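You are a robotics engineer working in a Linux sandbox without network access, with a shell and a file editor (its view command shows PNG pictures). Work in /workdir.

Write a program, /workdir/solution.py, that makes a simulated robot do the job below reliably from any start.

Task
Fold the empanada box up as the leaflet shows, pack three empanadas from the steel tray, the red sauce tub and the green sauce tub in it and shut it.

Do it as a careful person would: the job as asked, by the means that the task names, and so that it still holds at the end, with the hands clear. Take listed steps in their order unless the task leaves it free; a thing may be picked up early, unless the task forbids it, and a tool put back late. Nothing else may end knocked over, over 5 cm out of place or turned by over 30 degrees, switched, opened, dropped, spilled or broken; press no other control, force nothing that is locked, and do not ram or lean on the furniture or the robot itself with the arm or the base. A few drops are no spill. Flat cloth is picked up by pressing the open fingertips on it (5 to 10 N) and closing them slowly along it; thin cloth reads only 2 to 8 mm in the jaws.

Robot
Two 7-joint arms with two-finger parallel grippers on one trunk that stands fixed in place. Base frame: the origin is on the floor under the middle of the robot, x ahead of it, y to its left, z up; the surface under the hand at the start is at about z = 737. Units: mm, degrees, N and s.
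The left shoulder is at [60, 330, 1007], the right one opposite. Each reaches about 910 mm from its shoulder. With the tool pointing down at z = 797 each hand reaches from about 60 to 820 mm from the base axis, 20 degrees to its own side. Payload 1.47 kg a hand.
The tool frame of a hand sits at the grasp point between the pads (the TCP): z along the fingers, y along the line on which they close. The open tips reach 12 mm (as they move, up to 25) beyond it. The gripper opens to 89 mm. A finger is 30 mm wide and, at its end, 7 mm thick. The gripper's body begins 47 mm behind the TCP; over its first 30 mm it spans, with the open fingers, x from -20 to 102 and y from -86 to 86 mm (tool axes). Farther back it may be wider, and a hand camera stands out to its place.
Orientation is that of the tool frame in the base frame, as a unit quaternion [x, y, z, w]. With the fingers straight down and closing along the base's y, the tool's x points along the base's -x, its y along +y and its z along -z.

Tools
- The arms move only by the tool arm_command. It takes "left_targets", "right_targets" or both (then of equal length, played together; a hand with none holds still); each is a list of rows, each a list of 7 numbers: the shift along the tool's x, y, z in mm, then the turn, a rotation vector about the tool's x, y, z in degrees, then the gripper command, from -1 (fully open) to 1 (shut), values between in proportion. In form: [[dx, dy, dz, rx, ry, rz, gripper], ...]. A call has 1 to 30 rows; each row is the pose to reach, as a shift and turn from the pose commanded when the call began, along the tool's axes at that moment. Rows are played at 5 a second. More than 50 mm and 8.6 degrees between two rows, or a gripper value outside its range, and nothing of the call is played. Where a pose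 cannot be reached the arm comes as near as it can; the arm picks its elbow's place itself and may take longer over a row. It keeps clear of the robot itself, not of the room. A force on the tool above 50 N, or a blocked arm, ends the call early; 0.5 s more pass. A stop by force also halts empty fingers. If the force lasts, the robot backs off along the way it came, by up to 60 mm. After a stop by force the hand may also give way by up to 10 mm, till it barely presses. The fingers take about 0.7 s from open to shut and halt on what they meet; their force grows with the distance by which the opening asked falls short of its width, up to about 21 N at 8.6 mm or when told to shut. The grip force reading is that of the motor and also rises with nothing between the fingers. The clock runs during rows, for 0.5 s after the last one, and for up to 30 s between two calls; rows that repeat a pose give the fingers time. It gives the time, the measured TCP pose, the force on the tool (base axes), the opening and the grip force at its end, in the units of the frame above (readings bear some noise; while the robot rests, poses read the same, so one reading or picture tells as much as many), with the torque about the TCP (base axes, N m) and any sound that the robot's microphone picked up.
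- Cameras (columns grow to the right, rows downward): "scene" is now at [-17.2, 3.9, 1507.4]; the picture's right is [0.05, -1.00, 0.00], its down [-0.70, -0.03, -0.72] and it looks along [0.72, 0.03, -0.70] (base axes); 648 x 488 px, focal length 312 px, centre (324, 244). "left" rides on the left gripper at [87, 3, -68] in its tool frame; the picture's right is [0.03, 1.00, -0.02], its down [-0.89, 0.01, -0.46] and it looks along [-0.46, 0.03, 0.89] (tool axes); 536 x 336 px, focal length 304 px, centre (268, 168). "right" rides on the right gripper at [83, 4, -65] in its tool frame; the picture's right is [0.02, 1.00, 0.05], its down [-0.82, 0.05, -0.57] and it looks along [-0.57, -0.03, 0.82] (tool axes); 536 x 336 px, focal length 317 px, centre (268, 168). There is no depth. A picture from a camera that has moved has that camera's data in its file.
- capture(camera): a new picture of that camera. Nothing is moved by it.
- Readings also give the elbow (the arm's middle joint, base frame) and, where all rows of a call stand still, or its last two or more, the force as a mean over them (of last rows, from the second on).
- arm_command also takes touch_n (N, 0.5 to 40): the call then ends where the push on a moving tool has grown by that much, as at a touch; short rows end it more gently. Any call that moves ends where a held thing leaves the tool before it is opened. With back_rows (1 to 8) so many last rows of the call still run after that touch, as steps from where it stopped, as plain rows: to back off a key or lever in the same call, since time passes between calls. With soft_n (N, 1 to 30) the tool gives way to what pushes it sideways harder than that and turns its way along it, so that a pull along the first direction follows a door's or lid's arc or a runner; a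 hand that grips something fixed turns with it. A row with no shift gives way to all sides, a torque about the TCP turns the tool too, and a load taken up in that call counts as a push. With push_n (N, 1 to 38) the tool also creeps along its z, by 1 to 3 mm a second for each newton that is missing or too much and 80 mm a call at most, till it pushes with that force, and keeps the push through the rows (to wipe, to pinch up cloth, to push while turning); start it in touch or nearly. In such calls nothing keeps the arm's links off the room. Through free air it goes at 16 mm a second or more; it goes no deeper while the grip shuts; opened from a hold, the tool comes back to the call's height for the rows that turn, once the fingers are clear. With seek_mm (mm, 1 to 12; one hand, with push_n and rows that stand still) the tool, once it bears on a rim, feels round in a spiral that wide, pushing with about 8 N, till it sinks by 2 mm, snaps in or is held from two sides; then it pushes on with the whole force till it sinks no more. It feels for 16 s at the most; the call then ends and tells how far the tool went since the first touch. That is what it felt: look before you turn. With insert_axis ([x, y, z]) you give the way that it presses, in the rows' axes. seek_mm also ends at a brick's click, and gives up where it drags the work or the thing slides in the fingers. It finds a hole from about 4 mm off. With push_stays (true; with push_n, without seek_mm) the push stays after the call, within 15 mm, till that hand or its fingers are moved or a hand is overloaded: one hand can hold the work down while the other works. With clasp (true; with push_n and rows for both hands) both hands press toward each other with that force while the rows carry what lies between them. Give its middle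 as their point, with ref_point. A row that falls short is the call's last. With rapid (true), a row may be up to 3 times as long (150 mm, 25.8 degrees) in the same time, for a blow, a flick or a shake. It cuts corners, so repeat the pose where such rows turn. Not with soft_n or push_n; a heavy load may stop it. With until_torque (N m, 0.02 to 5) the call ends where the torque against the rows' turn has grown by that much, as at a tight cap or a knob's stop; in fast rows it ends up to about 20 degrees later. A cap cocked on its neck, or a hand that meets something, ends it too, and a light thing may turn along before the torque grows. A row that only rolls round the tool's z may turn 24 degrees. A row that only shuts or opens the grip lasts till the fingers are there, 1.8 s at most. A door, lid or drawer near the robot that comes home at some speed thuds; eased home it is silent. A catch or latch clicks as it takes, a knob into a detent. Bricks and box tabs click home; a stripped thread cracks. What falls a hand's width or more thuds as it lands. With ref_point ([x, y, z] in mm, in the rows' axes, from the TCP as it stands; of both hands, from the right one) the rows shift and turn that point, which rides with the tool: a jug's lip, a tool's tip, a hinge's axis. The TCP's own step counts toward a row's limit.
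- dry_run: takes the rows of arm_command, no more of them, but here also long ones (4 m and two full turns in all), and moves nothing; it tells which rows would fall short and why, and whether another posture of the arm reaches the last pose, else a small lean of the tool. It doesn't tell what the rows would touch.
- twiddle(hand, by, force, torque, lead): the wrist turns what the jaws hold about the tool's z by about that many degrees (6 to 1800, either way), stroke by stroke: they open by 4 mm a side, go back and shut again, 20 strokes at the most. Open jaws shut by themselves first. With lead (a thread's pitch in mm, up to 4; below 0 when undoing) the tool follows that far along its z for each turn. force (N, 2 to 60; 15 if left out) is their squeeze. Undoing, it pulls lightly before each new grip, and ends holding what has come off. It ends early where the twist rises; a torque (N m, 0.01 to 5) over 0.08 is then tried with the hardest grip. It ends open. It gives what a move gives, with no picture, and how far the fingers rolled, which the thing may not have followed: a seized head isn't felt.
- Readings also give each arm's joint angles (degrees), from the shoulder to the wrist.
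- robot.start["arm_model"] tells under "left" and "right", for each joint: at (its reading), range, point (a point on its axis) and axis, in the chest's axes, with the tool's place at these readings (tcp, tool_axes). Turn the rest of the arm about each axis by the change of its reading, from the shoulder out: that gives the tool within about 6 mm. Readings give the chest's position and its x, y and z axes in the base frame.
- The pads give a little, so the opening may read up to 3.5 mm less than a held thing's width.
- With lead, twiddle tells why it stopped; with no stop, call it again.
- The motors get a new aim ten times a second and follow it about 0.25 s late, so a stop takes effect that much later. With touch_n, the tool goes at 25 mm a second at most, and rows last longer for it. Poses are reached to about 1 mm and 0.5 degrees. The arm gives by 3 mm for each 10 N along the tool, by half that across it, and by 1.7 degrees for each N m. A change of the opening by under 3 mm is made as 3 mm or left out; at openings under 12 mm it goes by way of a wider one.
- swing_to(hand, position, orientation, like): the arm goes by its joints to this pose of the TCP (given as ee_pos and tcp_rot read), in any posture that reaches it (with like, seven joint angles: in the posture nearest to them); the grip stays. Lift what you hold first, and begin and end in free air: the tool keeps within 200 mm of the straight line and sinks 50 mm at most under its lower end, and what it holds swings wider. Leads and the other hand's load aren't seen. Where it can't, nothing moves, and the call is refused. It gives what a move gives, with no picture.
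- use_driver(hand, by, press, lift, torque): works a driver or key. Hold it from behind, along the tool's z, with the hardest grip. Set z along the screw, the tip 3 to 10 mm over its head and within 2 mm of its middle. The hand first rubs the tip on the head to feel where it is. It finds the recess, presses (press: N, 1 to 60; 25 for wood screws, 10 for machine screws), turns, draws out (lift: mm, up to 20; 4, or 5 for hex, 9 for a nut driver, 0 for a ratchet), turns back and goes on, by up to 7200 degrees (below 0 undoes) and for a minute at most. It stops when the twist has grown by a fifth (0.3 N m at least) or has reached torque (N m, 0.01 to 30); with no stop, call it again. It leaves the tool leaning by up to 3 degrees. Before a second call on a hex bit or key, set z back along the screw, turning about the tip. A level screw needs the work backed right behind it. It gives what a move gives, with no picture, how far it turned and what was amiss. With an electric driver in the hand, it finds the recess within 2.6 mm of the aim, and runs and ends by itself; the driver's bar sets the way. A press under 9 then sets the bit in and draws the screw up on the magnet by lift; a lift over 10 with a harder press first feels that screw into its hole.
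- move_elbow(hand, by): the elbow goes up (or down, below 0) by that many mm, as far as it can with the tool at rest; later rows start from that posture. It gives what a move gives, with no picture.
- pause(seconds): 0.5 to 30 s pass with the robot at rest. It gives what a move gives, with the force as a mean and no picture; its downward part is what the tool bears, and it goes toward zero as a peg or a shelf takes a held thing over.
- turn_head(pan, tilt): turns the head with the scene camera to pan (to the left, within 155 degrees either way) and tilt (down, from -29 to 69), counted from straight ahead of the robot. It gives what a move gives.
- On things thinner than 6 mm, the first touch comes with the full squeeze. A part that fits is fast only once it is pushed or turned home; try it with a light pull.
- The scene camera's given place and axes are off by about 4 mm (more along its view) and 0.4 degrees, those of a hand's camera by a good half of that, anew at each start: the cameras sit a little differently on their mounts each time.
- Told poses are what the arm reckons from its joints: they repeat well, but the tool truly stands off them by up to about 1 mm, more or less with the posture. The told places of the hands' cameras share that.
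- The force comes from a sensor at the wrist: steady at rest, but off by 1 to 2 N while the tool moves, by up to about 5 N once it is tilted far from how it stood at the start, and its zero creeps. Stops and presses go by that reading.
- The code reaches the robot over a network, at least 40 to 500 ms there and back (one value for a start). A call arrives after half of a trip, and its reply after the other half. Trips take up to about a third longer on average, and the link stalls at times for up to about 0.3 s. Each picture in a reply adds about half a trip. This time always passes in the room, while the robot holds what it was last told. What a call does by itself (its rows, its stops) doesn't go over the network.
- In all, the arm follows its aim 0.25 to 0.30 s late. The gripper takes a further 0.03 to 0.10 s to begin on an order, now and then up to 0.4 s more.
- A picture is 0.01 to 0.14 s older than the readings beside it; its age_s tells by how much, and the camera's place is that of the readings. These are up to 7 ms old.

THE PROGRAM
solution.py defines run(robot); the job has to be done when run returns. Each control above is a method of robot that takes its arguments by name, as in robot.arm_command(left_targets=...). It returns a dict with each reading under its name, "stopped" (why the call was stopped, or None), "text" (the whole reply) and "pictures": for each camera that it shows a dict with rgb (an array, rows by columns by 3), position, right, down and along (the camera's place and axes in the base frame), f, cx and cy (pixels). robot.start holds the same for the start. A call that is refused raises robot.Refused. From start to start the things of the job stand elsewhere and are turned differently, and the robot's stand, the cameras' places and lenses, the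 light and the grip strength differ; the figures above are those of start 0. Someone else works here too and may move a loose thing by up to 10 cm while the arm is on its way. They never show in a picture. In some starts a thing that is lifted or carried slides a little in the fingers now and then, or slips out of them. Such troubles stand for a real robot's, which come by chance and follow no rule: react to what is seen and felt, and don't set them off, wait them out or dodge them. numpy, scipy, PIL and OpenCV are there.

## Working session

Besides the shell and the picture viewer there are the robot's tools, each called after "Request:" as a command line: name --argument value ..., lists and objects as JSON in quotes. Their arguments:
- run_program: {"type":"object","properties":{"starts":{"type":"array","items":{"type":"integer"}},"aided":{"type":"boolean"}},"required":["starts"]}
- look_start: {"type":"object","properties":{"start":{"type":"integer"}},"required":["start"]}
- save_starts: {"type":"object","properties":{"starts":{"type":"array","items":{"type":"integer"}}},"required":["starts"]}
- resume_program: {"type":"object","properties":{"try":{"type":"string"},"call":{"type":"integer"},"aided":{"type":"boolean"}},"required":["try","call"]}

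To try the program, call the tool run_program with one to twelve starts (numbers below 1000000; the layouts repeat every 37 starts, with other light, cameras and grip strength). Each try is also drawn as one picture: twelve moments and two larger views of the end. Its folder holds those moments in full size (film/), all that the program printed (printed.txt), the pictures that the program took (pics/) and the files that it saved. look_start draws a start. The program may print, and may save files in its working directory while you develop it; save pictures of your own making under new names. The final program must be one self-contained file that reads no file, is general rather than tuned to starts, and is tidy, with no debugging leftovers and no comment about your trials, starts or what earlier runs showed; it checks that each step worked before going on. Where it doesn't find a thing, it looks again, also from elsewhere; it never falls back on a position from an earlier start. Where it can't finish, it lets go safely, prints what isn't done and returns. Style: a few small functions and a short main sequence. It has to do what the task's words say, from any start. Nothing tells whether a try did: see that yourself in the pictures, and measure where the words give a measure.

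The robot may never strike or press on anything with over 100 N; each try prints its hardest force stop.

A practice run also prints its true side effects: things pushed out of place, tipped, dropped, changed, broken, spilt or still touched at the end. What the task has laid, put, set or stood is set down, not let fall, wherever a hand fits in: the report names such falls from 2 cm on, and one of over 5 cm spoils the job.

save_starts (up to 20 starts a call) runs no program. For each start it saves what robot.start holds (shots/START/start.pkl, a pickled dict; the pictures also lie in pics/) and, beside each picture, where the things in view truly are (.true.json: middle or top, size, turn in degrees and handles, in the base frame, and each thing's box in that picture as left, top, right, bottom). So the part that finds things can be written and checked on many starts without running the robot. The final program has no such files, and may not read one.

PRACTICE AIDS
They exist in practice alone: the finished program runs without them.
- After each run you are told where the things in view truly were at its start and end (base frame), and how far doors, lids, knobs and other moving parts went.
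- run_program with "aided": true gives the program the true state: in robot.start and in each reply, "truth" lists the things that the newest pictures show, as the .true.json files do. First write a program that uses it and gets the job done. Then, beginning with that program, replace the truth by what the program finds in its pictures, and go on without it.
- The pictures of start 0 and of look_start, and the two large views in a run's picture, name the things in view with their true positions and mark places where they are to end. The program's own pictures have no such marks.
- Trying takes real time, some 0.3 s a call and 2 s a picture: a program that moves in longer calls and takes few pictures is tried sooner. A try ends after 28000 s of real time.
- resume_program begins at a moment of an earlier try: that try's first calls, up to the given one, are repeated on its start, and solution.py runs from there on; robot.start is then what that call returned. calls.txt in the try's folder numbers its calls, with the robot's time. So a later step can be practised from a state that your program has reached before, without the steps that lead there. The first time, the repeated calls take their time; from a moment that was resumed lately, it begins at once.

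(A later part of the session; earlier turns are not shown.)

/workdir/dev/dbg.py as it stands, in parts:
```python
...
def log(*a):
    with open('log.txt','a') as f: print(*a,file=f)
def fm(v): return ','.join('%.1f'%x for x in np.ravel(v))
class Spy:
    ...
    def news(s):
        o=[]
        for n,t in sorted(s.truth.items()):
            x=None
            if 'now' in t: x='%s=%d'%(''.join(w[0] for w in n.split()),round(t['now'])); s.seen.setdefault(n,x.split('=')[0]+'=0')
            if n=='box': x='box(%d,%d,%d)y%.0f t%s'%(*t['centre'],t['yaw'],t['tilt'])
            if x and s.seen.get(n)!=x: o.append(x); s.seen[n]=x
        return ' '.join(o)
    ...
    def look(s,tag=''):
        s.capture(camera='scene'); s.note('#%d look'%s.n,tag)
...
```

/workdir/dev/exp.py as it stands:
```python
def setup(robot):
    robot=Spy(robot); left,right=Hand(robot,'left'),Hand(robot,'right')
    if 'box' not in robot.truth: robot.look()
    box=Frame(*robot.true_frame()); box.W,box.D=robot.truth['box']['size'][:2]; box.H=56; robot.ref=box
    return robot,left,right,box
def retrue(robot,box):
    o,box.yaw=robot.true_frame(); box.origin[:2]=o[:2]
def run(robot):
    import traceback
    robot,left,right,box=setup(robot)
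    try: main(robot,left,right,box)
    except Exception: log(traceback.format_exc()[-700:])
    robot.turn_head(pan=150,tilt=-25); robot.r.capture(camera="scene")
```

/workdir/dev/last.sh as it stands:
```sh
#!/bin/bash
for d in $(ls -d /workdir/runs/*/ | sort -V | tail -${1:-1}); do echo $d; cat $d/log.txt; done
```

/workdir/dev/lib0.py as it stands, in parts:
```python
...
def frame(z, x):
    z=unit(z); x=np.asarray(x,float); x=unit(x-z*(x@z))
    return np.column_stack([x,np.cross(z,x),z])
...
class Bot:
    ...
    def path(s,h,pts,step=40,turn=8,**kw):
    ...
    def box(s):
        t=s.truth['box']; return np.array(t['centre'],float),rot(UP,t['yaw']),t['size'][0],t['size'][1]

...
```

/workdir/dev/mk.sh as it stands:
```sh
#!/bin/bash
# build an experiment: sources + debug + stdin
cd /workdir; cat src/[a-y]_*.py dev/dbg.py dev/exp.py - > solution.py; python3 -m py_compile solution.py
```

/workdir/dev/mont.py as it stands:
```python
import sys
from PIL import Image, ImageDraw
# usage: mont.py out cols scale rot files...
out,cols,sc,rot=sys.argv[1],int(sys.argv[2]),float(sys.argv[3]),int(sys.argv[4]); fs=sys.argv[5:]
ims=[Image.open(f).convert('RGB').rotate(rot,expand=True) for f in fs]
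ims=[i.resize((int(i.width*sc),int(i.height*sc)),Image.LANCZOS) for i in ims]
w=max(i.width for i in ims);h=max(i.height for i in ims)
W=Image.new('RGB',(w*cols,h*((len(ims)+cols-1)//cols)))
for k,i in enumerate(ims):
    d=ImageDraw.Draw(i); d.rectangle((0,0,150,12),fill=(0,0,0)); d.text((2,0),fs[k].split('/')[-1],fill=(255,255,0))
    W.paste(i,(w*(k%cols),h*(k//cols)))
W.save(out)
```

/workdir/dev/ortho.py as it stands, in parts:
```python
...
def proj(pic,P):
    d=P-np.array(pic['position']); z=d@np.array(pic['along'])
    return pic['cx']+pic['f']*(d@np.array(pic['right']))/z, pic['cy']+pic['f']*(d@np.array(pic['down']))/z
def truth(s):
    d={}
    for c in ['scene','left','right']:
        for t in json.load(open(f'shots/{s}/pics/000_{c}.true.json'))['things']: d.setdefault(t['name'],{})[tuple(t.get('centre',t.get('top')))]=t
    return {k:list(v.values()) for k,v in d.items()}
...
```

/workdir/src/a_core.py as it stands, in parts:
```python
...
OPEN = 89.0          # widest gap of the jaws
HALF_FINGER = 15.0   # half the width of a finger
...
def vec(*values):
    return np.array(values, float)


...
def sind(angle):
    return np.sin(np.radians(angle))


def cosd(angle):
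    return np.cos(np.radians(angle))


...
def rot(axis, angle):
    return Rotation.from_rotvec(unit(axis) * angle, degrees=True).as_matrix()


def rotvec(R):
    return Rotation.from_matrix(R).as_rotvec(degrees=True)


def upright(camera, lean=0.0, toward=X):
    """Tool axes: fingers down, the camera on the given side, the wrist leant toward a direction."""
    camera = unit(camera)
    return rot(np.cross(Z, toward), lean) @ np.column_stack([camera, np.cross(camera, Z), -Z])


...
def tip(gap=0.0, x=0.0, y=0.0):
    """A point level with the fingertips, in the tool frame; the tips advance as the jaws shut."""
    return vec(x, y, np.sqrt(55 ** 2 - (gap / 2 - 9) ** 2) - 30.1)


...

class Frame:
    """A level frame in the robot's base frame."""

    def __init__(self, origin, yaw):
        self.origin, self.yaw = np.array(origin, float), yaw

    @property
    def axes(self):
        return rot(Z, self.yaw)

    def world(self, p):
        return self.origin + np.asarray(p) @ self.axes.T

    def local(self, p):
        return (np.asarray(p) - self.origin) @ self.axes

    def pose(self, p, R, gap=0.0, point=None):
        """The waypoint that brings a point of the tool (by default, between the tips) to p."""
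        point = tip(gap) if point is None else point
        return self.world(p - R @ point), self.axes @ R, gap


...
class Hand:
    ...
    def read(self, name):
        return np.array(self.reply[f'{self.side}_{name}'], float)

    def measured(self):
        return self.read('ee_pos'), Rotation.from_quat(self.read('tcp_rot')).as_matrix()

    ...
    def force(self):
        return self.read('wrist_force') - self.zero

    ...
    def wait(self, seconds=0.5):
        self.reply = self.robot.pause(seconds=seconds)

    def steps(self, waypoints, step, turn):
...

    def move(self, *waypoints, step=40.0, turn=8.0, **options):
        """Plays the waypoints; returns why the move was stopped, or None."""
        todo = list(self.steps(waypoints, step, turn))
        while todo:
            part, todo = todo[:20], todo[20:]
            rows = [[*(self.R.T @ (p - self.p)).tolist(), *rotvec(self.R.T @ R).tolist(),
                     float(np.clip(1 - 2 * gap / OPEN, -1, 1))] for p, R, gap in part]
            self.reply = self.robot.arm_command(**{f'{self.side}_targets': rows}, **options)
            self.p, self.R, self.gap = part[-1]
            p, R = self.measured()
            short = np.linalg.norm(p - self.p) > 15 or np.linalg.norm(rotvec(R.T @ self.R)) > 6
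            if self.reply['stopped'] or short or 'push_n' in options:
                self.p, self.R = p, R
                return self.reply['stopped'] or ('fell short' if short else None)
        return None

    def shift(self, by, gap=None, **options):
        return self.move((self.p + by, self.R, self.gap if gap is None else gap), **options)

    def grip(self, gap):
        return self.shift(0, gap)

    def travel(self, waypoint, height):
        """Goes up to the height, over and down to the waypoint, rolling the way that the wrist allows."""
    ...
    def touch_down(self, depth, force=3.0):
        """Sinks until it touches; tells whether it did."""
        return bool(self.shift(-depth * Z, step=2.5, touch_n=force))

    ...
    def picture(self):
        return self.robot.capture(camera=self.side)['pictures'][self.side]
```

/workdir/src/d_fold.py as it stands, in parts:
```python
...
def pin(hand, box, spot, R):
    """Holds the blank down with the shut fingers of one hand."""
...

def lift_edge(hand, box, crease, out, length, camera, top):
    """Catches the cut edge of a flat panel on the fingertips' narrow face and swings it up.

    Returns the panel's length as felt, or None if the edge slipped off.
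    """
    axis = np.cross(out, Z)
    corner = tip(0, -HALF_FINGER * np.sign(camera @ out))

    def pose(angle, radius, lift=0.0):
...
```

```bash
cd /workdir; dev/last.sh 4
```

```text
/workdir/runs/022_start3/
7 #3 look  box(612,233,735)y-7 t0
20 pin 0.1,-0.2,29.0 box(615,236,735)y-7 t0
left side 4 F-11.5,0.1,9.2 z-0.2 [a9.5 dz0.2 N9.0] -0.0
left side 4 F-11.9,0.2,9.0 z-0.2 [a9.5 dz0.3 N9.2] -0.0
left side 8 F-12.0,0.1,8.9 z-0.5 [a10.0 dz0.4 N8.8] 0.0
left side 8 F-13.2,-0.6,9.6 z-0.1 [a9.4 dz0.1 N9.6] -0.0
left side 12 F-11.3,0.6,9.3 z-0.2 [a9.6 dz0.2 N8.6] 0.0
left side 12 F-13.0,0.2,10.2 z-0.4 [a9.5 dz0.1 N9.5] 0.0
left side 8 F-11.1,0.3,8.9 z-0.1 [a10.1 dz0.1 N8.2] [a0.1 dz-20.8 N-0.0] [a0.1 dz-28.9 N0.2] [a0.1 dz-35.3 N-0.0] 0.1
Traceback (most recent call last):
  File "solution.py", line 346, in run
    try: main(robot,left,right,box)
         ~~~~^^^^^^^^^^^^^^^^^^^^^^
  File "solution.py", line 366, in main
    hand.travel(pose(0,box.H+7,6),box.origin[2]+120); hand.picture()
    ~~~~~~~~~~~^^^^^^^^^^^^^^^^^^^^^^^^^^^^^^^^^^^^^
  File "solution.py", line 178, in travel
    raise Failed(f'the {self.side} hand could not get to its place: {why}')
<run_path>.Failed: the left hand could not get to its place: fell short

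/workdir/runs/022_start4/
7 #3 look  box(496,170,746)y-10 t0
20 pin -0.2,-0.6,28.2 box(497,171,746)y-10 t0
left side 4 F-13.7,-0.8,10.4 z-0.1 [a9.6 dz-0.0 N7.8] 0.0
left side 4 F-13.5,-0.7,10.6 z0.1 [a9.0 dz0.1 N7.5] -0.0
left side 8 F-13.6,-0.6,10.7 z0.0 [a-0.0 dz-11.2 N-0.1] 0.0
left side 8 F-12.8,-1.0,10.2 z-0.1 [a8.8 dz-0.1 N8.8] -0.0
left side 12 F-11.1,0.6,9.3 z-0.0 [a-0.0 dz-10.9 N-0.1] -0.0
left side 12 F-13.3,-0.8,10.3 z0.1 [a0.2 dz-11.4 N-0.2] 0.2
left side 8 F-11.3,-0.4,9.9 z0.0 [a0.0 dz-11.0 N-0.6] [a0.0 dz-19.4 N-0.7] [a0.0 dz-25.5 N-0.7] [a0.0 dz-31.5 N-1.0] 0.0
right side 4 F7.5,-0.9,2.4 z-0.1 [a-0.0 dz-11.0 N-0.3] -0.0
right side 4 F6.9,-0.2,2.6 z-0.1 [a-0.0 dz-11.1 N-0.1] -0.0
right side 8 F8.0,-0.7,1.9 z-0.1 [a-0.0 dz-11.3 N-0.1] 0.0
right side 8 F7.0,-0.1,2.1 z-0.2 [a0.0 dz-11.3 N-0.4] 0.0
right side 12 F6.2,-0.2,4.2 z-0.1 [a13.5 dz0.2 N7.9] 0.0
right side 12 F7.0,0.1,2.6 z-0.1 [a14.5 dz0.1 N6.6] 0.1
right side 8 F7.5,-0.8,1.8 z-0.2 [a0.0 dz-9.9 N-0.2] [a0.0 dz-18.2 N-0.7] [a0.0 dz-24.8 N-1.3] [a0.0 dz-31.0 N-1.1] 0.0
/workdir/runs/022_start5/
7 #3 look  box(426,419,734)y-11 t0
18 pin -0.5,1.7,28.6 box(428,424,734)y-11 t0
left side 4 F-13.7,2.0,7.6 z-0.2 [a11.2 dz0.1 N10.7] 0.0
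left side 4 F-16.5,3.1,9.6 z-0.0 [a10.5 dz0.0 N10.5] -0.0
left side 8 F-17.3,4.0,9.3 z-0.3 [a10.2 dz0.1 N13.9] 0.0
left side 8 F-17.0,3.3,9.7 z-0.2 [a10.0 dz0.2 N13.9] 0.0
left side 12 F-14.5,4.3,9.5 z-0.1 [a9.7 dz0.1 N13.2] 0.0
left side 12 F-14.6,3.4,9.3 z-0.1 [a9.1 dz-0.1 N14.6] 0.0
left side 8 F-18.7,5.9,9.7 z-0.1 [a9.4 dz-0.1 N11.2] [a0.0 dz-17.5 N-0.0] [a0.0 dz-24.1 N-0.2] [a0.0 dz-28.9 N-0.3] 0.0
/workdir/runs/022_start10/
8 #3 look  box(554,119,736)y35 t0
18 pin 2.1,0.9,28.6 box(554,119,735)y35 t0
left side 4 F-9.0,-0.1,3.1 z-0.0 [a11.7 dz-0.1 N9.7] 0.0
left side 4 F-10.2,1.3,4.0 z0.3 [a12.1 dz-0.1 N9.4] 0.0
left side 8 F-9.0,2.4,5.3 z0.0 [a11.6 dz-0.1 N9.9] 0.0
left side 8 F-9.7,1.1,4.5 z0.2 [a12.3 dz-0.1 N9.3] 0.0
left side 12 F-9.9,0.6,4.5 z0.2 [a12.2 dz-0.1 N8.7] 0.0
left side 12 F-9.0,-1.0,3.7 z0.1 [a11.8 dz-0.2 N8.7] 0.0
left side 8 F-9.3,2.5,5.2 z0.3 [a11.7 dz-0.2 N9.7] [a0.1 dz-22.2 N0.1] [a0.1 dz-29.6 N0.3] [a0.1 dz-36.4 N0.4] 0.1
right side 4 F7.4,-0.9,2.5 z0.1 [a0.0 dz-12.7 N-0.1] 0.0
right side 4 F7.9,-1.8,3.0 z0.0 [a13.6 dz-0.2 N8.0] 0.0
right side 8 F9.5,-2.1,2.0 z-0.1 [a14.6 dz0.2 N8.7] 0.1
right side 8 F9.1,-2.1,2.1 z0.1 [a14.2 dz0.1 N8.5] 0.0
right side 12 F7.6,-0.3,4.9 z0.1 [a13.4 dz0.1 N9.3] 0.0
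right side 12 F7.5,-0.5,5.2 z0.1 [a12.9 dz0.0 N9.9] 0.0
right side 8 F5.7,-1.2,3.6 z-0.1 [a0.0 dz-12.7 N0.3] [a0.0 dz-21.6 N0.4] [a0.0 dz-29.6 N0.3] [a0.0 dz-35.9 N0.4] 0.0
```

```bash
cd /workdir && dev/mk.sh <<'E'
def main(robot,left,right,box):
    hand=left; box.H=50.5; name='left side'; out=-X
    axis=np.cross(out,Z); camera=X; crease=out*box.W/2
    corner=tip(0,-15*np.sign(camera@out))
    def where(): return box.local(hand.measured()[0]+hand.measured()[1]@corner)-crease
    def leanof(): return np.degrees(np.arcsin((hand.measured()[1][:,2]@box.axes)@out))
    for k,(l0,rate,depth) in enumerate([(5,0,6),(5,0,6),(10,0,6),(10,0,6),(14,0,6),(14,0,6),(10,0,3.5),(10,0,3.5),(6,.5,6),(6,.5,6)]):
        retrue(robot,box)
        def pose(a,r,lift=0): return box.pose(crease+rot(axis,a)@out*r+lift*Z,upright(camera,l0+rate*a,-out),0,corner)
        if k==0:
            hand.travel(pose(0,box.H+7,6),box.origin[2]+120); hand.picture()
            hand.touch_down(12); box.origin[2]=(hand.p+hand.R@corner)[2]
        else: hand.move(pose(0,box.H+5,-.5))
        r=box.H-depth
        hand.move(pose(0,box.H,-.5),pose(0,r,-.5),step=3); tr=[]
        for c in np.arange(1,36,1.25):
            hand.move(pose(c,r)); a=robot.truth[name]['now']; F=hand.force()@box.axes; w=where()
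            tr.append('[c%.0f a%.1f l%.1f r%.1f y%.1f dz%.1f F%s]'%(c,a,leanof(),np.hypot(w[0],w[2]),w[1],sind(a)*box.H-w[2],fm(F)))
            if abs(F[0])<1.5: break
        hand.move(pose(0,box.H+8,10+w[2]))
        robot.news(); log((l0,rate,depth),' '.join(tr[-4:]),robot.truth[name]['now'])
        with open('full.txt','a') as f: print(*tr,sep='\n',file=f)
        if robot.truth[name]['now']>3: break
    left.shift(200*Z)
E
```

```text
(no output)
```

Request:
resume_program --try "020_start4" --call 7 --aided true

```text
start 4: the program ran to its end; ended at 174 s after 116 calls; force stops 0; side effects: eb box is still touched; picture: runs/023_start4/film.png
truly, at the start (base frame, mm): empanada box middle [496.0, 170.0, 746.0], turned -10.0 degrees; empanada middle [517.0, -135.0, 763.0], turned -102.0 degrees; empanada box inside top [496.0, 172.0, 747.0], turned -10.0 degrees; empanada middle [393.0, -104.0, 763.0], turned -98.0 degrees; empanada middle [455.0, -118.0, 763.0], turned 75.0 degrees; sauce tub middle [589.0, -95.0, 765.0], turned 5.0 degrees; sauce tub middle [559.0, -194.0, 765.0], turned -63.0 degrees; empanada box left side middle [373.0, 192.0, 746.0], turned to 0.0 degrees (shut 90.0, open 0.0); empanada box front wall middle [475.0, 45.0, 746.0], turned to -0.0 degrees (shut 90.0, open 0.0); empanada box left front ear middle [352.0, 66.0, 746.0], turned to -0.0 degrees (shut 90.0, open 0.0); empanada box wall top middle [470.0, 18.0, 746.0], turned to -0.0 degrees (shut 90.0, open 0.0); steel tray middle [483.0, -124.0, 750.0], turned 79.0 degrees; empanada box inner wall middle [465.0, -9.0, 746.0], turned to -0.0 degrees (shut 90.0, open 0.0); empanada box back wall middle [518.0, 296.0, 746.0], turned to -0.0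 degrees (shut 90.0, open 0.0); empanada box left back ear middle [395.0, 316.0, 746.0], turned to 0.0 degrees (shut 90.0, open 0.0); empanada box right side middle [620.0, 149.0, 746.0], turned to 0.0 degrees (shut 90.0, open 0.0)
truly, at the end (base frame, mm): empanada box middle [504.0, 168.0, 746.0], turned -13.0 degrees; empanada box inside top [505.0, 170.0, 747.0], turned -13.0 degrees; empanada box front wall middle [477.0, 44.0, 746.0], turned to 0.0 degrees (shut 90.0, open 0.0); empanada box left front ear middle [355.0, 72.0, 746.0], turned to 0.0 degrees (shut 90.0, open 0.0); empanada box right front ear middle [599.0, 17.0, 746.0], turned to 0.0 degrees (shut 90.0, open 0.0); empanada box left side middle [382.0, 196.0, 746.0], turned to 0.2 degrees (shut 90.0, open 0.0); empanada box right side middle [627.0, 141.0, 746.0], turned to 0.0 degrees (shut 90.0, open 0.0)
truly, parts that move: empanada box left side turns from 90 (shut) to 0 (open) degrees: 0 at the start, 0 to 12.5 on the way, 0.2 at the end; empanada box front wall turns from 90 (shut) to 0 (open) degrees: -0 at the start, -0 to -0 on the way, 0 at the end; empanada box left front ear turns from 90 (shut) to 0 (open) degrees: -0 at the start, -0 to -0 on the way, 0 at the end; empanada box wall top turns from 90 (shut) to 0 (open) degrees: -0 at the start, -0 to -0 on the way, -0 at the end; empanada box inner wall turns from 90 (shut) to 0 (open) degrees: -0 at the start, -0 to -0 on the way, -0 at the end; empanada box back wall turns from 90 (shut) to 0 (open) degrees: -0 at the start, -0 to -0 on the way, 0 at the end; empanada box left back ear turns from 90 (shut) to 0 (open) degrees: 0 at the start, 0 to 0 on the way, 0 at the end; empanada box right side turns from 90 (shut) to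 0 (open) degrees: 0 at the start, 0 to 0 on the way, 0 at the end
```

```bash
cd /workdir; dev/last.sh
```

```text
/workdir/runs/023_start4/
(5, 0, 6) [c11 a6.1 l5.7 r49.2 y1.3 dz0.0 F-7.1,1.3,-0.6] [c12 a8.0 l5.7 r48.8 y1.4 dz0.2 F-7.1,1.4,-1.0] [c14 a8.4 l5.7 r48.7 y1.3 dz0.1 F-7.4,1.2,-1.0] [c15 a-0.0 l4.9 r43.8 y0.7 dz-11.4 F-0.1,0.2,0.0] -0.0
(5, 0, 6) [c10 a5.8 l5.9 r48.9 y1.2 dz-0.0 F-6.8,1.5,-0.9] [c11 a6.9 l5.9 r48.9 y1.3 dz0.3 F-6.9,1.4,-0.8] [c12 a8.2 l5.9 r48.8 y1.2 dz-0.0 F-6.9,1.1,-1.0] [c14 a0.2 l4.8 r43.5 y0.4 dz-11.2 F0.1,0.0,-0.3] 0.2
(10, 0, 6) [c15 a10.3 l11.0 r49.1 y1.1 dz0.1 F-8.0,1.5,-0.9] [c16 a12.0 l11.0 r48.8 y1.2 dz0.4 F-8.0,1.6,-0.9] [c17 a12.5 l11.0 r48.7 y1.2 dz0.4 F-8.2,1.7,-0.9] [c18 a0.0 l10.1 r43.9 y0.2 dz-15.3 F0.6,-0.2,-0.1] 0.0
(10, 0, 6) [c11 a7.3 l11.0 r49.8 y1.0 dz0.1 F-8.0,1.4,-0.6] [c12 a9.3 l11.0 r49.7 y1.1 dz0.1 F-8.0,1.5,-0.5] [c14 a9.5 l11.2 r49.6 y1.2 dz-0.0 F-8.3,1.4,-0.5] [c15 a-0.0 l10.0 r43.8 y-0.2 dz-13.4 F0.2,0.2,-0.7] -0.0
(14, 0, 6) [c2 a0.9 l14.9 r50.2 y0.5 dz0.0 F-8.0,-0.4,-0.3] [c4 a1.7 l14.9 r50.0 y0.7 dz-0.1 F-7.9,-0.4,-0.2] [c5 a2.5 l14.9 r50.0 y0.6 dz0.0 F-7.9,-0.2,-0.1] [c6 a-0.0 l13.9 r43.5 y-0.1 dz-5.8 F0.3,0.1,0.1] -0.0
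(14, 0, 6) [c2 a0.8 l15.0 r50.1 y0.4 dz-0.1 F-8.0,-0.3,-0.2] [c4 a1.7 l15.0 r50.0 y0.5 dz0.0 F-8.2,-0.3,-0.3] [c5 a2.5 l15.0 r49.9 y0.7 dz0.0 F-8.0,-0.4,-0.2] [c6 a-0.0 l14.0 r43.5 y0.7 dz-5.8 F-0.0,0.2,-0.2] -0.0
(10, 0, 3.5) [c1 a0.2 l10.7 r50.6 y0.4 dz-0.3 F-7.4,0.2,0.1] [c2 a1.5 l10.7 r50.5 y0.4 dz-0.0 F-7.3,0.3,-0.3] [c4 a2.8 l10.7 r50.3 y0.4 dz0.1 F-7.4,0.5,-0.4] [c5 a0.2 l9.9 r45.1 y0.2 dz-5.6 F0.2,-0.1,0.0] 0.2
(10, 0, 3.5) [c1 a0.1 l10.7 r50.4 y0.3 dz-0.1 F-6.9,-1.1,0.1] [c2 a-0.0 l9.9 r45.7 y0.9 dz-3.6 F0.0,0.3,0.1] -0.0
(6, 0.5, 6) [c6 a3.9 l10.1 r49.6 y0.9 dz-0.1 F-8.2,-1.2,-0.5] [c7 a4.5 l10.5 r49.2 y1.0 dz-0.0 F-9.3,1.0,0.2] [c8 a6.3 l11.3 r49.3 y1.1 dz0.1 F-8.7,-1.0,0.0] [c10 a0.1 l11.0 r43.5 y0.5 dz-8.7 F-0.2,0.4,-0.5] 0.1
(6, 0.5, 6) [c5 a2.3 l9.4 r49.8 y0.9 dz-0.0 F-8.5,0.7,-0.3] [c6 a3.2 l10.0 r49.8 y0.7 dz0.0 F-8.6,0.6,-0.1] [c7 a4.6 l10.5 r49.8 y0.9 dz-0.0 F-8.7,0.7,-0.2] [c8 a0.2 l10.2 r43.2 y0.5 dz-7.3 F0.2,0.0,0.1] 0.2
```

```bash
cd /workdir && dev/mk.sh <<'E'
def main(robot,left,right,box):
    W=Frame((0,0,0),0)
    left.travel(W.pose(vec(450,450,950),upright(X)),950)
    robot.turn_head(pan=30,tilt=69); robot.look()
    right.travel(W.pose(vec(230,60,850),upright(Y,45,-Y),OPEN),950); right.picture()
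    right.travel(W.pose(vec(200,150,850),upright(X,0,-Y),OPEN),900); right.picture()
    right.grip(0)
    def dry(h,wp):
        p,R,g=wp
        r=robot.dry_run(**{h.side+'_targets':[[*(h.R.T@(p-h.p)).tolist(),*rotvec(h.R.T@R).tolist(),1-2*g/89]]})
        return r
    first=True
    for lean in(0,30):
      for y in (100,250,330):
        for z in (750,735,720):
            s=''
            for x in (220,200,185,170,155,140):
                r=dry(right,W.pose(vec(x,y,z),upright(X,lean,-Y)))
                k=r.get('right hand would fall short')
                if k and first: log(r['text'][:500]); first=False
                s+=' %d:%s'%(x,'X' if k else 'ok')
            log(lean,y,z,s)
E
```

```text
(no output)
```

Request:
run_program --starts '[8]' --aided true

```text
start 8: the program ran to its end; ended at 36 s after 119 calls; force stops 0; side effects: none; picture: runs/024_start8/film.png
truly, at the start (base frame, mm): empanada box middle [432.0, 319.0, 734.0], turned 19.0 degrees; empanada middle [499.0, -57.0, 751.0], turned -72.0 degrees; empanada box inside top [432.0, 320.0, 735.0], turned 19.0 degrees; empanada middle [440.0, -97.0, 751.0], turned 110.0 degrees; empanada middle [361.0, -97.0, 751.0], turned 124.0 degrees; sauce tub middle [572.0, -132.0, 752.0], turned -146.0 degrees; sauce tub middle [565.0, -18.0, 752.0], turned -107.0 degrees; steel tray middle [469.0, -91.0, 739.0], turned 101.0 degrees; empanada box front wall middle [473.0, 198.0, 734.0], turned to -0.0 degrees (shut 90.0, open 0.0); empanada box right side middle [554.0, 360.0, 734.0], turned to 0.0 degrees (shut 90.0, open 0.0); empanada box wall top middle [483.0, 168.0, 734.0], turned to -0.0 degrees (shut 90.0, open 0.0); empanada box left side middle [310.0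, 278.0, 734.0], turned to 0.0 degrees (shut 90.0, open 0.0); empanada box back wall middle [391.0, 441.0, 734.0], turned to -0.0 degrees (shut 90.0, open 0.0); empanada box right front ear middle [594.0, 243.0, 734.0], turned to -0.0 degrees (shut 90.0, open 0.0); empanada box inner wall middle [493.0, 138.0, 734.0], turned to -0.0 degrees (shut 90.0, open 0.0); empanada box left front ear middle [350.0, 160.0, 734.0], turned to -0.0 degrees (shut 90.0, open 0.0)
truly, at the end (base frame, mm): empanada box middle [432.0, 319.0, 734.0], turned 19.0 degrees; empanada middle [499.0, -57.0, 751.0], turned -72.0 degrees; empanada box inside top [432.0, 320.0, 735.0], turned 19.0 degrees; sauce tub middle [565.0, -18.0, 752.0], turned -107.0 degrees; empanada box left front ear middle [350.0, 160.0, 734.0], turned to -0.0 degrees (shut 90.0, open 0.0); empanada box back wall middle [391.0, 441.0, 734.0], turned to -0.0 degrees (shut 90.0, open 0.0); empanada box right back ear middle [513.0, 480.0, 734.0], turned to 0.0 degrees (shut 90.0, open 0.0); empanada box right side middle [554.0, 360.0, 734.0], turned to 0.0 degrees (shut 90.0, open 0.0); empanada box lid middle [351.0, 559.0, 734.0], turned to 0.0 degrees (shut 90.0, open 0.0); empanada box right lid wing middle [463.0, 601.0, 734.0], turned to 0.0 degrees (shut 90.0, open 0.0); empanada box front wall middle [473.0, 198.0, 734.0], turned to -0.0 degrees (shut 90.0, open 0.0); empanada box wall top middle [483.0, 168.0, 734.0], turned to -0.0 degrees (shut 90.0, open 0.0); empanada box inner wall middle [493.0, 138.0, 734.0], turned to -0.0 degrees (shut 90.0, open 0.0); empanada box right front ear middle [594.0, 243.0, 734.0], turned to -0.0 degrees (shut 90.0, open 0.0); box leaflet middle [733.0, 305.0, 865.0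], turned -90.0 degrees; steel tray middle [469.0, -91.0, 739.0], turned 101.0 degrees
truly, parts that move: empanada box front wall turns from 90 (shut) to 0 (open) degrees: -0 at the start, -0 to -0 on the way, -0 at the end; empanada box right side turns from 90 (shut) to 0 (open) degrees: 0 at the start, 0 to 0 on the way, 0 at the end; empanada box wall top turns from 90 (shut) to 0 (open) degrees: -0 at the start, -0 to -0 on the way, -0 at the end; empanada box left side turns from 90 (shut) to 0 (open) degrees: 0 at the start, 0 to 0 on the way, 0 at the end; empanada box back wall turns from 90 (shut) to 0 (open) degrees: -0 at the start, -0 to -0 on the way, -0 at the end; empanada box right front ear turns from 90 (shut) to 0 (open) degrees: -0 at the start, -0 to -0 on the way, -0 at the end; empanada box inner wall turns from 90 (shut) to 0 (open) degrees: -0 at the start, -0 to -0 on the way, -0 at the end; empanada box left front ear turns from 90 (shut) to 0 (open) degrees: -0 at the start, -0 to -0 on the way, -0 at the end
```

```bash
cd /workdir; dev/last.sh; python3 dev/mont.py pics/a.png 3 1.0 0 $(ls runs/024_start8/pics/*.png | grep -v 000_)
```

```text
/workdir/runs/024_start8/
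8 #4 look  box(432,319,734)y19 t0
0 100 750  220:ok 200:ok 185:ok 170:ok 155:ok 140:ok
right hand would fall short: row 1 (row 1: the arm would meet the robot's body; short by 11.0 mm and 0.0 degrees; no clear posture reaches the last pose from here)
0 100 735  220:ok 200:ok 185:ok 170:X 155:X 140:X
0 100 720  220:ok 200:ok 185:ok 170:X 155:X 140:X
0 250 750  220:ok 200:ok 185:ok 170:ok 155:ok 140:ok
0 250 735  220:ok 200:ok 185:ok 170:X 155:X 140:X
0 250 720  220:ok 200:ok 185:ok 170:X 155:X 140:X
0 330 750  220:ok 200:ok 185:X 170:X 155:X 140:X
0 330 735  220:ok 200:ok 185:X 170:X 155:X 140:X
0 330 720  220:ok 200:ok 185:X 170:X 155:X 140:X
30 100 750  220:ok 200:ok 185:ok 170:ok 155:ok 140:ok
30 100 735  220:ok 200:ok 185:ok 170:X 155:X 140:X
30 100 720  220:ok 200:ok 185:ok 170:X 155:X 140:X
30 250 750  220:ok 200:ok 185:ok 170:ok 155:ok 140:ok
30 250 735  220:ok 200:ok 185:ok 170:X 155:X 140:X
30 250 720  220:ok 200:ok 185:ok 170:X 155:X 140:X
30 330 750  220:ok 200:ok 185:ok 170:ok 155:X 140:X
30 330 735  220:ok 200:ok 185:ok 170:X 155:X 140:X
30 330 720  220:ok 200:ok 185:ok 170:X 155:X 140:X
```

View /workdir/pics/a.png

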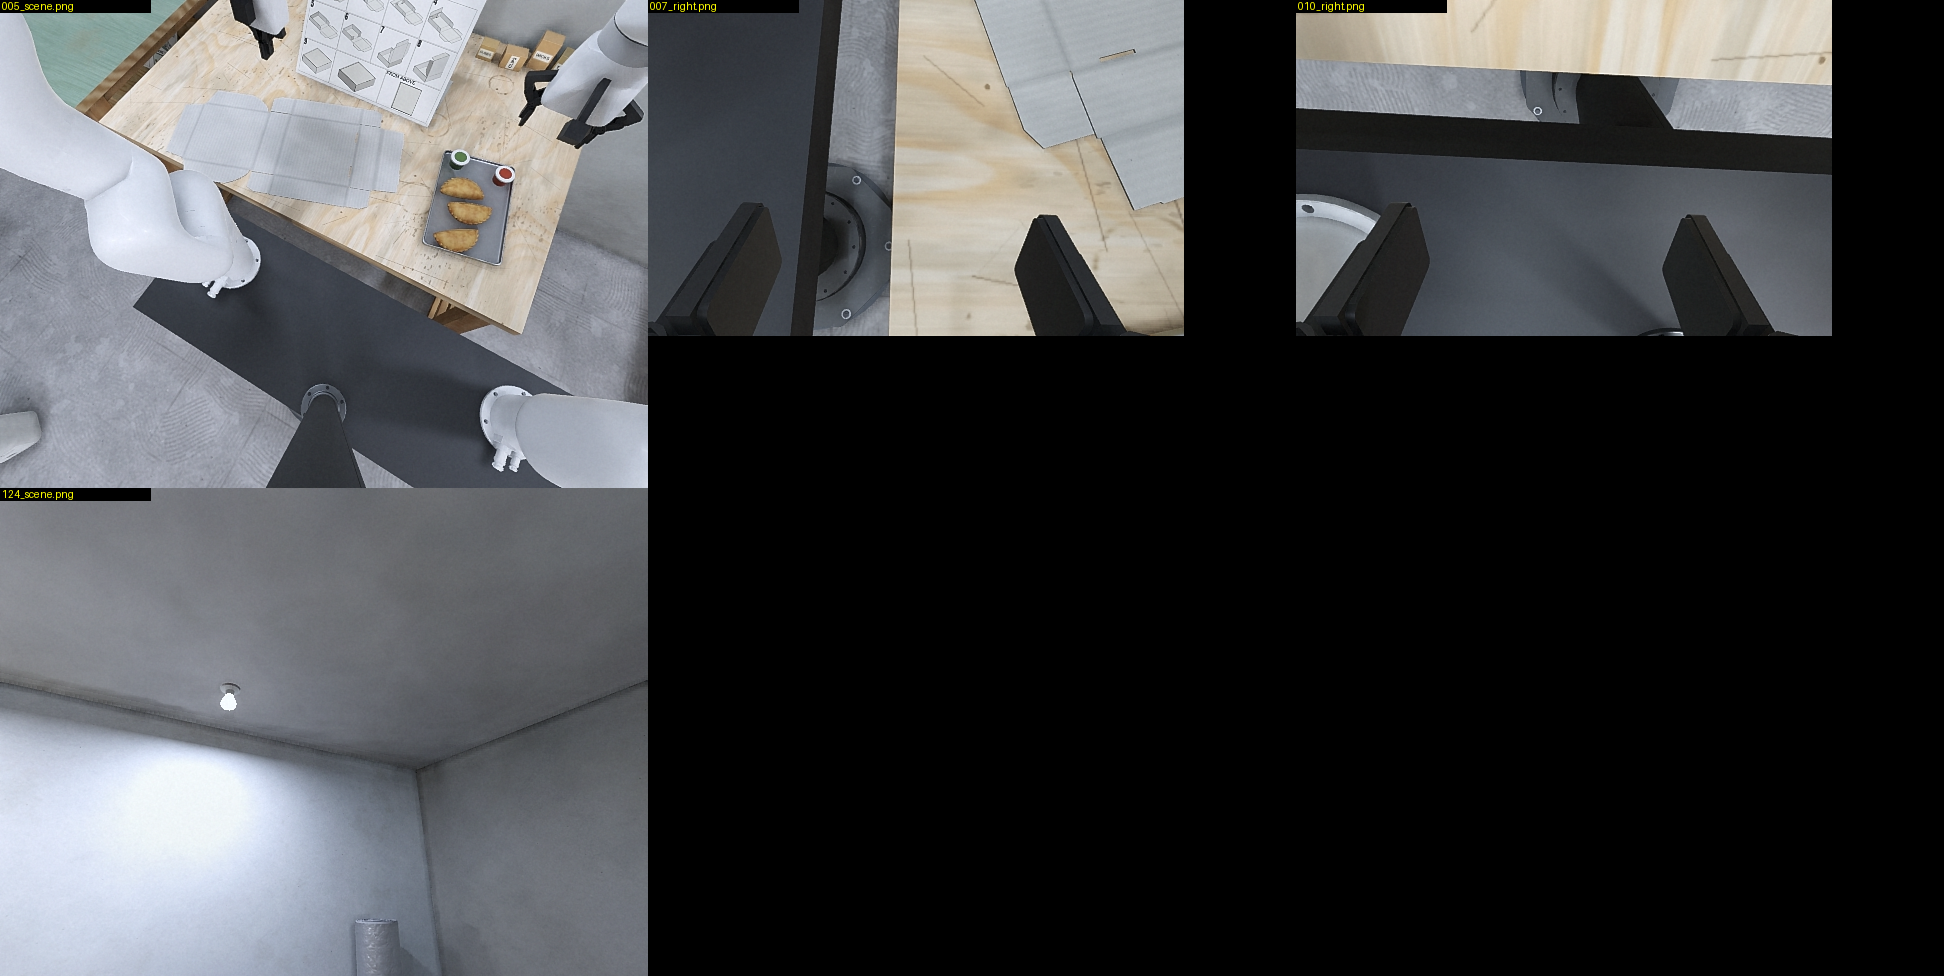

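```bash
cd /workdir && sed -i '/robot.turn_head(pan=150/d' dev/exp.py && python3 - <<'E'
s=open('src/a_core.py').read()
a=s.index('    def move(self'); b=s.index('    def shift(self')
s=s[:a]+'''    def rows(self, waypoints):
        return {f'{self.side}_targets': [
            [*(self.R.T @ (p - self.p)).tolist(), *rotvec(self.R.T @ R).tolist(),
             float(np.clip(1 - 2 * gap / OPEN, -1, 1))] for p, R, gap in waypoints]}

    def arrive(self, reply, waypoint, pushed=False):
        """Notes where a call has left the hand; returns why it is not at the waypoint, or None."""
        self.reply = reply
        self.p, self.R, self.gap = waypoint
        p, R = self.measured()
        why = reply['stopped']
        if not pushed and (np.linalg.norm(p - self.p) > 15 or np.linalg.norm(rotvec(R.T @ self.R)) > 6):
            why = why or 'fell short'
        if why or pushed:
            self.p, self.R = p, R
        return why

    def move(self, *waypoints, step=40.0, turn=8.0, **options):
        """Plays the waypoints; returns why the move was stopped, or None."""
        todo = list(self.steps(waypoints, step, turn))
        while todo:
            part, todo = todo[:20], todo[20:]
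            why = self.arrive(self.robot.arm_command(**self.rows(part), **options), part[-1], 'push_n' in options)
            if why:
                return why
        return None

'''+s[b:]
s=s.rstrip()+'''


def move_together(left, right, left_way, right_way, **options):
    """Plays two lists of closely spaced waypoints side by side."""
    for k in range(0, len(left_way), 20):
        a, b = left_way[k:k + 20], right_way[k:k + 20]
        reply = left.robot.arm_command(**left.rows(a), **right.rows(b), **options)
        why = [hand.arrive(reply, way[-1], 'push_n' in options) for hand, way in ((left, a), (right, b))]
        if any(why):
            return why[0] or why[1]
    return None


'''
open('src/a_core.py','w').write(s)
s=open('src/d_fold.py').read()
s=s[:s.index('def lift_edge')]+'''def carried(hand, box, origin, yaw):
    """The waypoint of a hand that rides with the box to a new place."""
    turn = rot(Z, yaw - box.yaw)
    return origin + turn @ (hand.p - box.origin), turn @ hand.R, hand.gap


def drag_flat(left, right, box, goal):
    """Slides the flat blank to the goal frame under one fingertip of each hand."""
    for hand, y, away in ((right, -box.D / 2 - box.H / 2, -Y), (left, box.D + box.H, Y)):
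        hand.travel(box.pose(vec(0, y, 16), upright(-away, 20, away), 0, tip(0, -HALF_FINGER)), box.origin[2] + 120)
        hand.touch_down(30)
    count = int(max(np.linalg.norm(goal.origin - box.origin) / 6, abs(goal.yaw - box.yaw) / 1.5)) + 1
    shares = np.r_[0, 0, 0, np.arange(count + 1) / count]
    places = [(box.origin + t * (goal.origin - box.origin), box.yaw + t * (goal.yaw - box.yaw)) for t in shares]
    ways = [[carried(hand, box, *place) for place in places] for hand in (left, right)]
    move_together(left, right, *ways, push_n=7, insert_axis=(-left.R[2]).tolist())
    box.origin, box.yaw = goal.origin.copy(), goal.yaw
    move_together(left, right, *[[(hand.p + z * Z, hand.R, 0) for z in (5, 30, 70)] for hand in (left, right)])


def pad_arc(box, crease, out, R, gap, angles, bite=14.0):
    """Waypoints that swing a wall up and over with the pad of the outer one of the open fingers."""
    pad = tip(gap, 0, np.sign(R[:, 1] @ out) * gap / 2)
    way = []
    for angle in angles:
        along, inward = out * cosd(angle) + Z * sind(angle), Z * cosd(angle) - out * sind(angle)
        if R[:, 2] @ inward < 0:
            p = along * (box.H - 3) + bite * R[:, 2]
        else:
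            p = along * (box.H - 3 - bite)
        way.append(box.pose(crease + p, R, gap, pad))
    return way


'''
open('src/d_fold.py','w').write(s)
E
python3 - <<'E'
import sys; sys.path.insert(0,'/workdir/dev')
import os; os.chdir('/workdir')
from ortho import *
from lib0 import onz
for s in (0,4):
    pic=pickle.load(open(f'shots/{s}/start.pkl','rb'))['pictures']['scene']; z=truth(s)['empanada box'][0]['foot_top_z'][0]
    xs=np.arange(440,170,-1.);ys=np.arange(0,300,30.)
    P=np.stack([*np.meshgrid(xs,ys,indexing='ij'),np.full((len(xs),len(ys)),z)],-1)
    u,v=proj(pic,P); im=cv2.remap(pic['rgb'],u.astype('f4'),v.astype('f4'),cv2.INTER_LINEAR).astype(float).sum(2)
    e=xs[2:-2][np.argmax(im[:-4]-im[4:],0)]; print(s,e,np.polyfit(ys,e,1))
E
dev/mk.sh <<'E'
def main(robot,left,right,box):
    robot.verbose=True
    table=Frame((364.5,0,737),11.0)
    goal=Frame(table.world(vec(box.W/2+box.H-20,215,0)),9)
    drag_flat(left,right,box,goal)
    robot.look('goal '+fm(goal.origin)); retrue(robot,box)
    pin(left,box,vec(10,box.D/2-40,0),upright(X,15,Y)); retrue(robot,box)
    R=rot(X,20)@upright(Y,18,-X); crease=vec(-box.W/2,-box.D/2+30,0)
    way=pad_arc(box,crease,-X,R,70,np.r_[0:40:3,40:146:7],12)
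    p,R,g=way[0]; p=p-box.axes@X*10
    right.travel((p+25*Z,R,g),850); right.picture(); right.move((p,R,g),step=8); right.move(way[0],step=3)
    for k in range(1,len(way),3): right.move(*way[k:k+3])
    right.wait(8); robot.look()
    right.move(*way[::-1][:14]); right.shift(80*Z); robot.look()
E
```

```text
0 [368. 362. 356. 350. 329. 338. 332. 326. 320. 314.] [ -0.2 366.1]
4 [287. 291. 295. 298. 302. 305. 309. 312. 316. 319.] [  0.1 287.5]
```

Request:
run_program --starts '[0]' --aided true

```text
start 0: the program ran to its end; ended at 62 s after 30 calls; force stops 0; side effects: eb box is still touched; picture: runs/025_start0/film.png
truly, at the start (base frame, mm): empanada box middle [548.0, 227.0, 738.0], turned -10.0 degrees; empanada middle [579.0, -161.0, 755.0], turned -111.0 degrees; empanada box inside top [548.0, 228.0, 739.0], turned -10.0 degrees; empanada middle [715.0, -198.0, 755.0], turned -110.0 degrees; empanada middle [636.0, -212.0, 755.0], turned -120.0 degrees; sauce tub middle [495.0, -203.0, 755.0], turned -88.0 degrees; sauce tub middle [521.0, -99.0, 755.0], turned -156.0 degrees; empanada box left side middle [416.0, 249.0, 738.0], turned to 0.0 degrees (shut 90.0, open 0.0); empanada box left front ear middle [396.0, 128.0, 738.0], turned to -0.0 degrees (shut 90.0, open 0.0); empanada box front wall middle [527.0, 104.0, 738.0], turned to -0.0 degrees (shut 90.0, open 0.0); empanada box wall top middle [522.0, 74.0, 738.0], turned to -0.0 degrees (shut 90.0, open 0.0); empanada box inner wall middle [516.0, 45.0, 738.0], turned to -0.0 degrees (shut 90.0, open 0.0); steel tray middle [615.0, -180.0, 743.0], turned -104.0 degrees; empanada box left back ear middle [437.0, 370.0, 738.0], turned to 0.0 degrees (shut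 90.0, open 0.0); empanada box back wall middle [569.0, 349.0, 738.0], turned to -0.0 degrees (shut 90.0, open 0.0); empanada box right side middle [679.0, 204.0, 738.0], turned to 0.0 degrees (shut 90.0, open 0.0)
truly, at the end (base frame, mm): empanada box middle [478.0, 241.0, 738.0], turned 3.0 degrees; empanada middle [579.0, -161.0, 755.0], turned -111.0 degrees; empanada box inside top [478.0, 242.0, 739.0], turned 3.0 degrees; empanada middle [715.0, -198.0, 755.0], turned -110.0 degrees; empanada middle [636.0, -212.0, 755.0], turned -120.0 degrees; sauce tub middle [495.0, -203.0, 755.0], turned -88.0 degrees; sauce tub middle [521.0, -99.0, 755.0], turned -156.0 degrees; empanada box back wall middle [470.0, 365.0, 738.0], turned to 0.0 degrees (shut 90.0, open 0.0); empanada box left front ear middle [373.0, 113.0, 765.0], turned to -10.7 degrees (shut 90.0, open 0.0); empanada box left side middle [371.0, 235.0, 766.0], turned to 87.6 degrees (shut 90.0, open 0.0); empanada box left back ear middle [359.0, 357.0, 765.0], turned to -10.7 degrees (shut 90.0, open 0.0); empanada box right back ear middle [603.0, 372.0, 738.0], turned to 0.0 degrees (shut 90.0, open 0.0); empanada box right side middle [611.0, 249.0, 738.0], turned to 0.0 degrees (shut 90.0, open 0.0); empanada box front wall middle [485.0, 117.0, 738.0], turned to 0.0 degrees (shut 90.0, open 0.0); empanada box lid middle [463.0, 485.0, 738.0], turned to -0.0 degrees (shut 90.0, open 0.0); empanada box wall top middle [487.0, 87.0, 738.0], turned to 0.1 degrees (shut 90.0, open 0.0)
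truly, parts that move: empanada box left side turns from 90 (shut) to 0 (open) degrees: 0 at the start, 0 to 148.2 on the way, 87.6 at the end; empanada box left front ear turns from 90 (shut) to 0 (open) degrees: -0 at the start, -25.2 to -0 on the way, -10.7 at the end; empanada box front wall turns from 90 (shut) to 0 (open) degrees: -0 at the start, -0 to -0 on the way, 0 at the end; empanada box wall top turns from 90 (shut) to 0 (open) degrees: -0 at the start, -0 to 0.1 on the way, 0.1 at the end; empanada box inner wall turns from 90 (shut) to 0 (open) degrees: -0 at the start, -0 to -0 on the way, 0 at the end; empanada box left back ear turns from 90 (shut) to 0 (open) degrees: 0 at the start, -25.2 to 0 on the way, -10.7 at the end; empanada box back wall turns from 90 (shut) to 0 (open) degrees: -0 at the start, -0 to -0 on the way, 0 at the end; empanada box right side turns from 90 (shut) to 0 (open) degrees: 0 at the start, 0 to 0 on the way, 0 at the end
```

```bash
cd /workdir; dev/last.sh
```

```text
/workdir/runs/025_start0/
4 #1 r 0.2,-117.3,43.6 F -0.1,-0.2,0.2 g0   box(548,227,738)y-10 t0
6 #2 r -0.0,-116.9,29.8 F 0.0,-0.1,0.4 g0 TOUCH  
10 #3 l 0.3,240.9,43.3 F 0.3,-0.0,0.1 g0   
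13 #4 l 0.1,241.6,29.6 F 0.2,0.5,0.4 g0 TOUCH  
17 #5 l -162.1,226.3,29.5 F 3.1,1.9,6.9 g0   box(478,241,738)y3 t0
17 #5 r -46.9,-114.4,29.6 F 1.1,-2.2,7.6 g0   
18 #6 l 0.9,242.7,95.6 F -0.0,0.5,-0.4 g0   box(477,241,738)y3 t0
18 #6 r 0.1,-117.2,95.1 F -0.2,-0.2,0.0 g0   
18 #7 look goal 461.9,238.0,737.0 
23 #8 l 6.3,61.4,33.6 F -0.2,0.1,-0.6 g0   
24 #9 l 6.4,61.4,26.1 F -0.2,0.1,0.7 g0 TOUCH  
27 #10 l 6.6,61.5,24.6 F -11.4,-0.8,30.9 g0   
29 #11 l 6.6,61.5,24.7 F -0.0,-0.6,27.7 g0   
31 #12 r -139.3,-71.4,36.5 F 0.1,-0.0,0.0 g70   
33 #14 r -139.3,-71.6,12.6 F 0.9,-0.0,1.8 g70   
34 #15 r -130.1,-71.7,12.5 F -1.6,-0.0,1.9 g71   
36 #16 r -129.3,-71.8,19.4 F -1.5,-1.0,-0.7 g70   ls=7
37 #17 r -127.5,-71.6,27.7 F -3.0,0.9,-1.9 g71   ls=15
38 #18 r -124.6,-71.8,35.6 F -3.0,0.4,-1.3 g71   ls=24
40 #19 r -120.6,-71.8,43.0 F -2.8,0.2,-1.3 g71   ls=32
41 #20 r -114.4,-71.6,50.5 F -4.2,-0.6,0.6 g71   ls=42
42 #21 r -96.5,-71.6,61.0 F -2.4,-0.1,0.1 g71   ls=65
44 #22 r -81.6,-75.2,63.7 F -2.7,0.2,1.1 g71   ls=83
45 #23 r -65.8,-75.1,62.2 F -2.4,-0.2,3.1 g71   box(478,241,738)y3 t0 ls=108
46 #24 r -53.0,-75.0,54.2 F -1.3,0.6,2.8 g70   ls=137
47 #25 r -49.9,-74.7,49.7 F -5.9,-2.6,7.9 g72   lbe=-10 lfe=-10 ls=144
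56 #27 look  lbe=-25 lfe=-25 ls=148
60 #28 r -106.9,-71.9,54.1 F -0.1,-0.3,0.2 g70   lbe=-11 lfe=-11 ls=88
61 #29 r -106.6,-71.0,133.8 F -0.1,-0.4,0.2 g70   
61 #30 look  
```

```bash
cd /workdir && python3 - <<'E'
s=open('src/a_core.py').read()
a=s.index('class Frame:'); b=s.index('    def world(self')
s=s[:a]+'''class Frame:
    """An origin and axes in the robot's base frame."""

    def __init__(self, origin, yaw, pitch=0.0):
        self.origin, self.yaw, self.pitch = np.array(origin, float), yaw, pitch

    @property
    def axes(self):
        return rot(Z, self.yaw) @ rot(X, self.pitch)

    def pitched(self, angle, y):
        """This frame tipped about the line across it at y."""
        return Frame(self.world(y * Y - rot(X, angle) @ Y * y), self.yaw, self.pitch + angle)

'''+s[b:]
open('src/a_core.py','w').write(s)
E
dev/mk.sh <<'E'
def main(robot,left,right,box):
    robot.verbose=True; W,D,H=box.W,box.D,box.H
    left.shift(30*Z,step=10)
    up=box.pitched(-20,D/2+H)
    ear=vec(W/2+30,-D/2-25,1); Rf=upright(X,90,-Y)
    right.travel(up.pose(ear-Y*60,Rf,60),930)
    hold=(vec(-W/2,30,18),upright(Y))
    left.travel(box.pose(*hold,50,tip()),850); left.grip(0)
    left.move(*[box.pitched(-a,D/2+H).pose(*hold) for a in np.arange(2,21,2)])
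    robot.look(); right.picture()
    right.move(up.pose(ear,Rf,60,tip()),step=15); right.picture(); right.grip(0)
    c=vec(W/2,0,1)
    way=[up.pose(c+rot(-Y,a)@(ear-c),rot(-Y,a)@Rf) for a in np.arange(0,131,5)]
    for k in range(1,len(way),4): right.move(*way[k:k+4]); log(right.read('joint angles'))
    robot.look(); right.picture(); left.picture()
    right.wait(8)
    right.move(*way[::-1][:13]); right.grip(40); robot.look()
E
```

```text
(no output)
```

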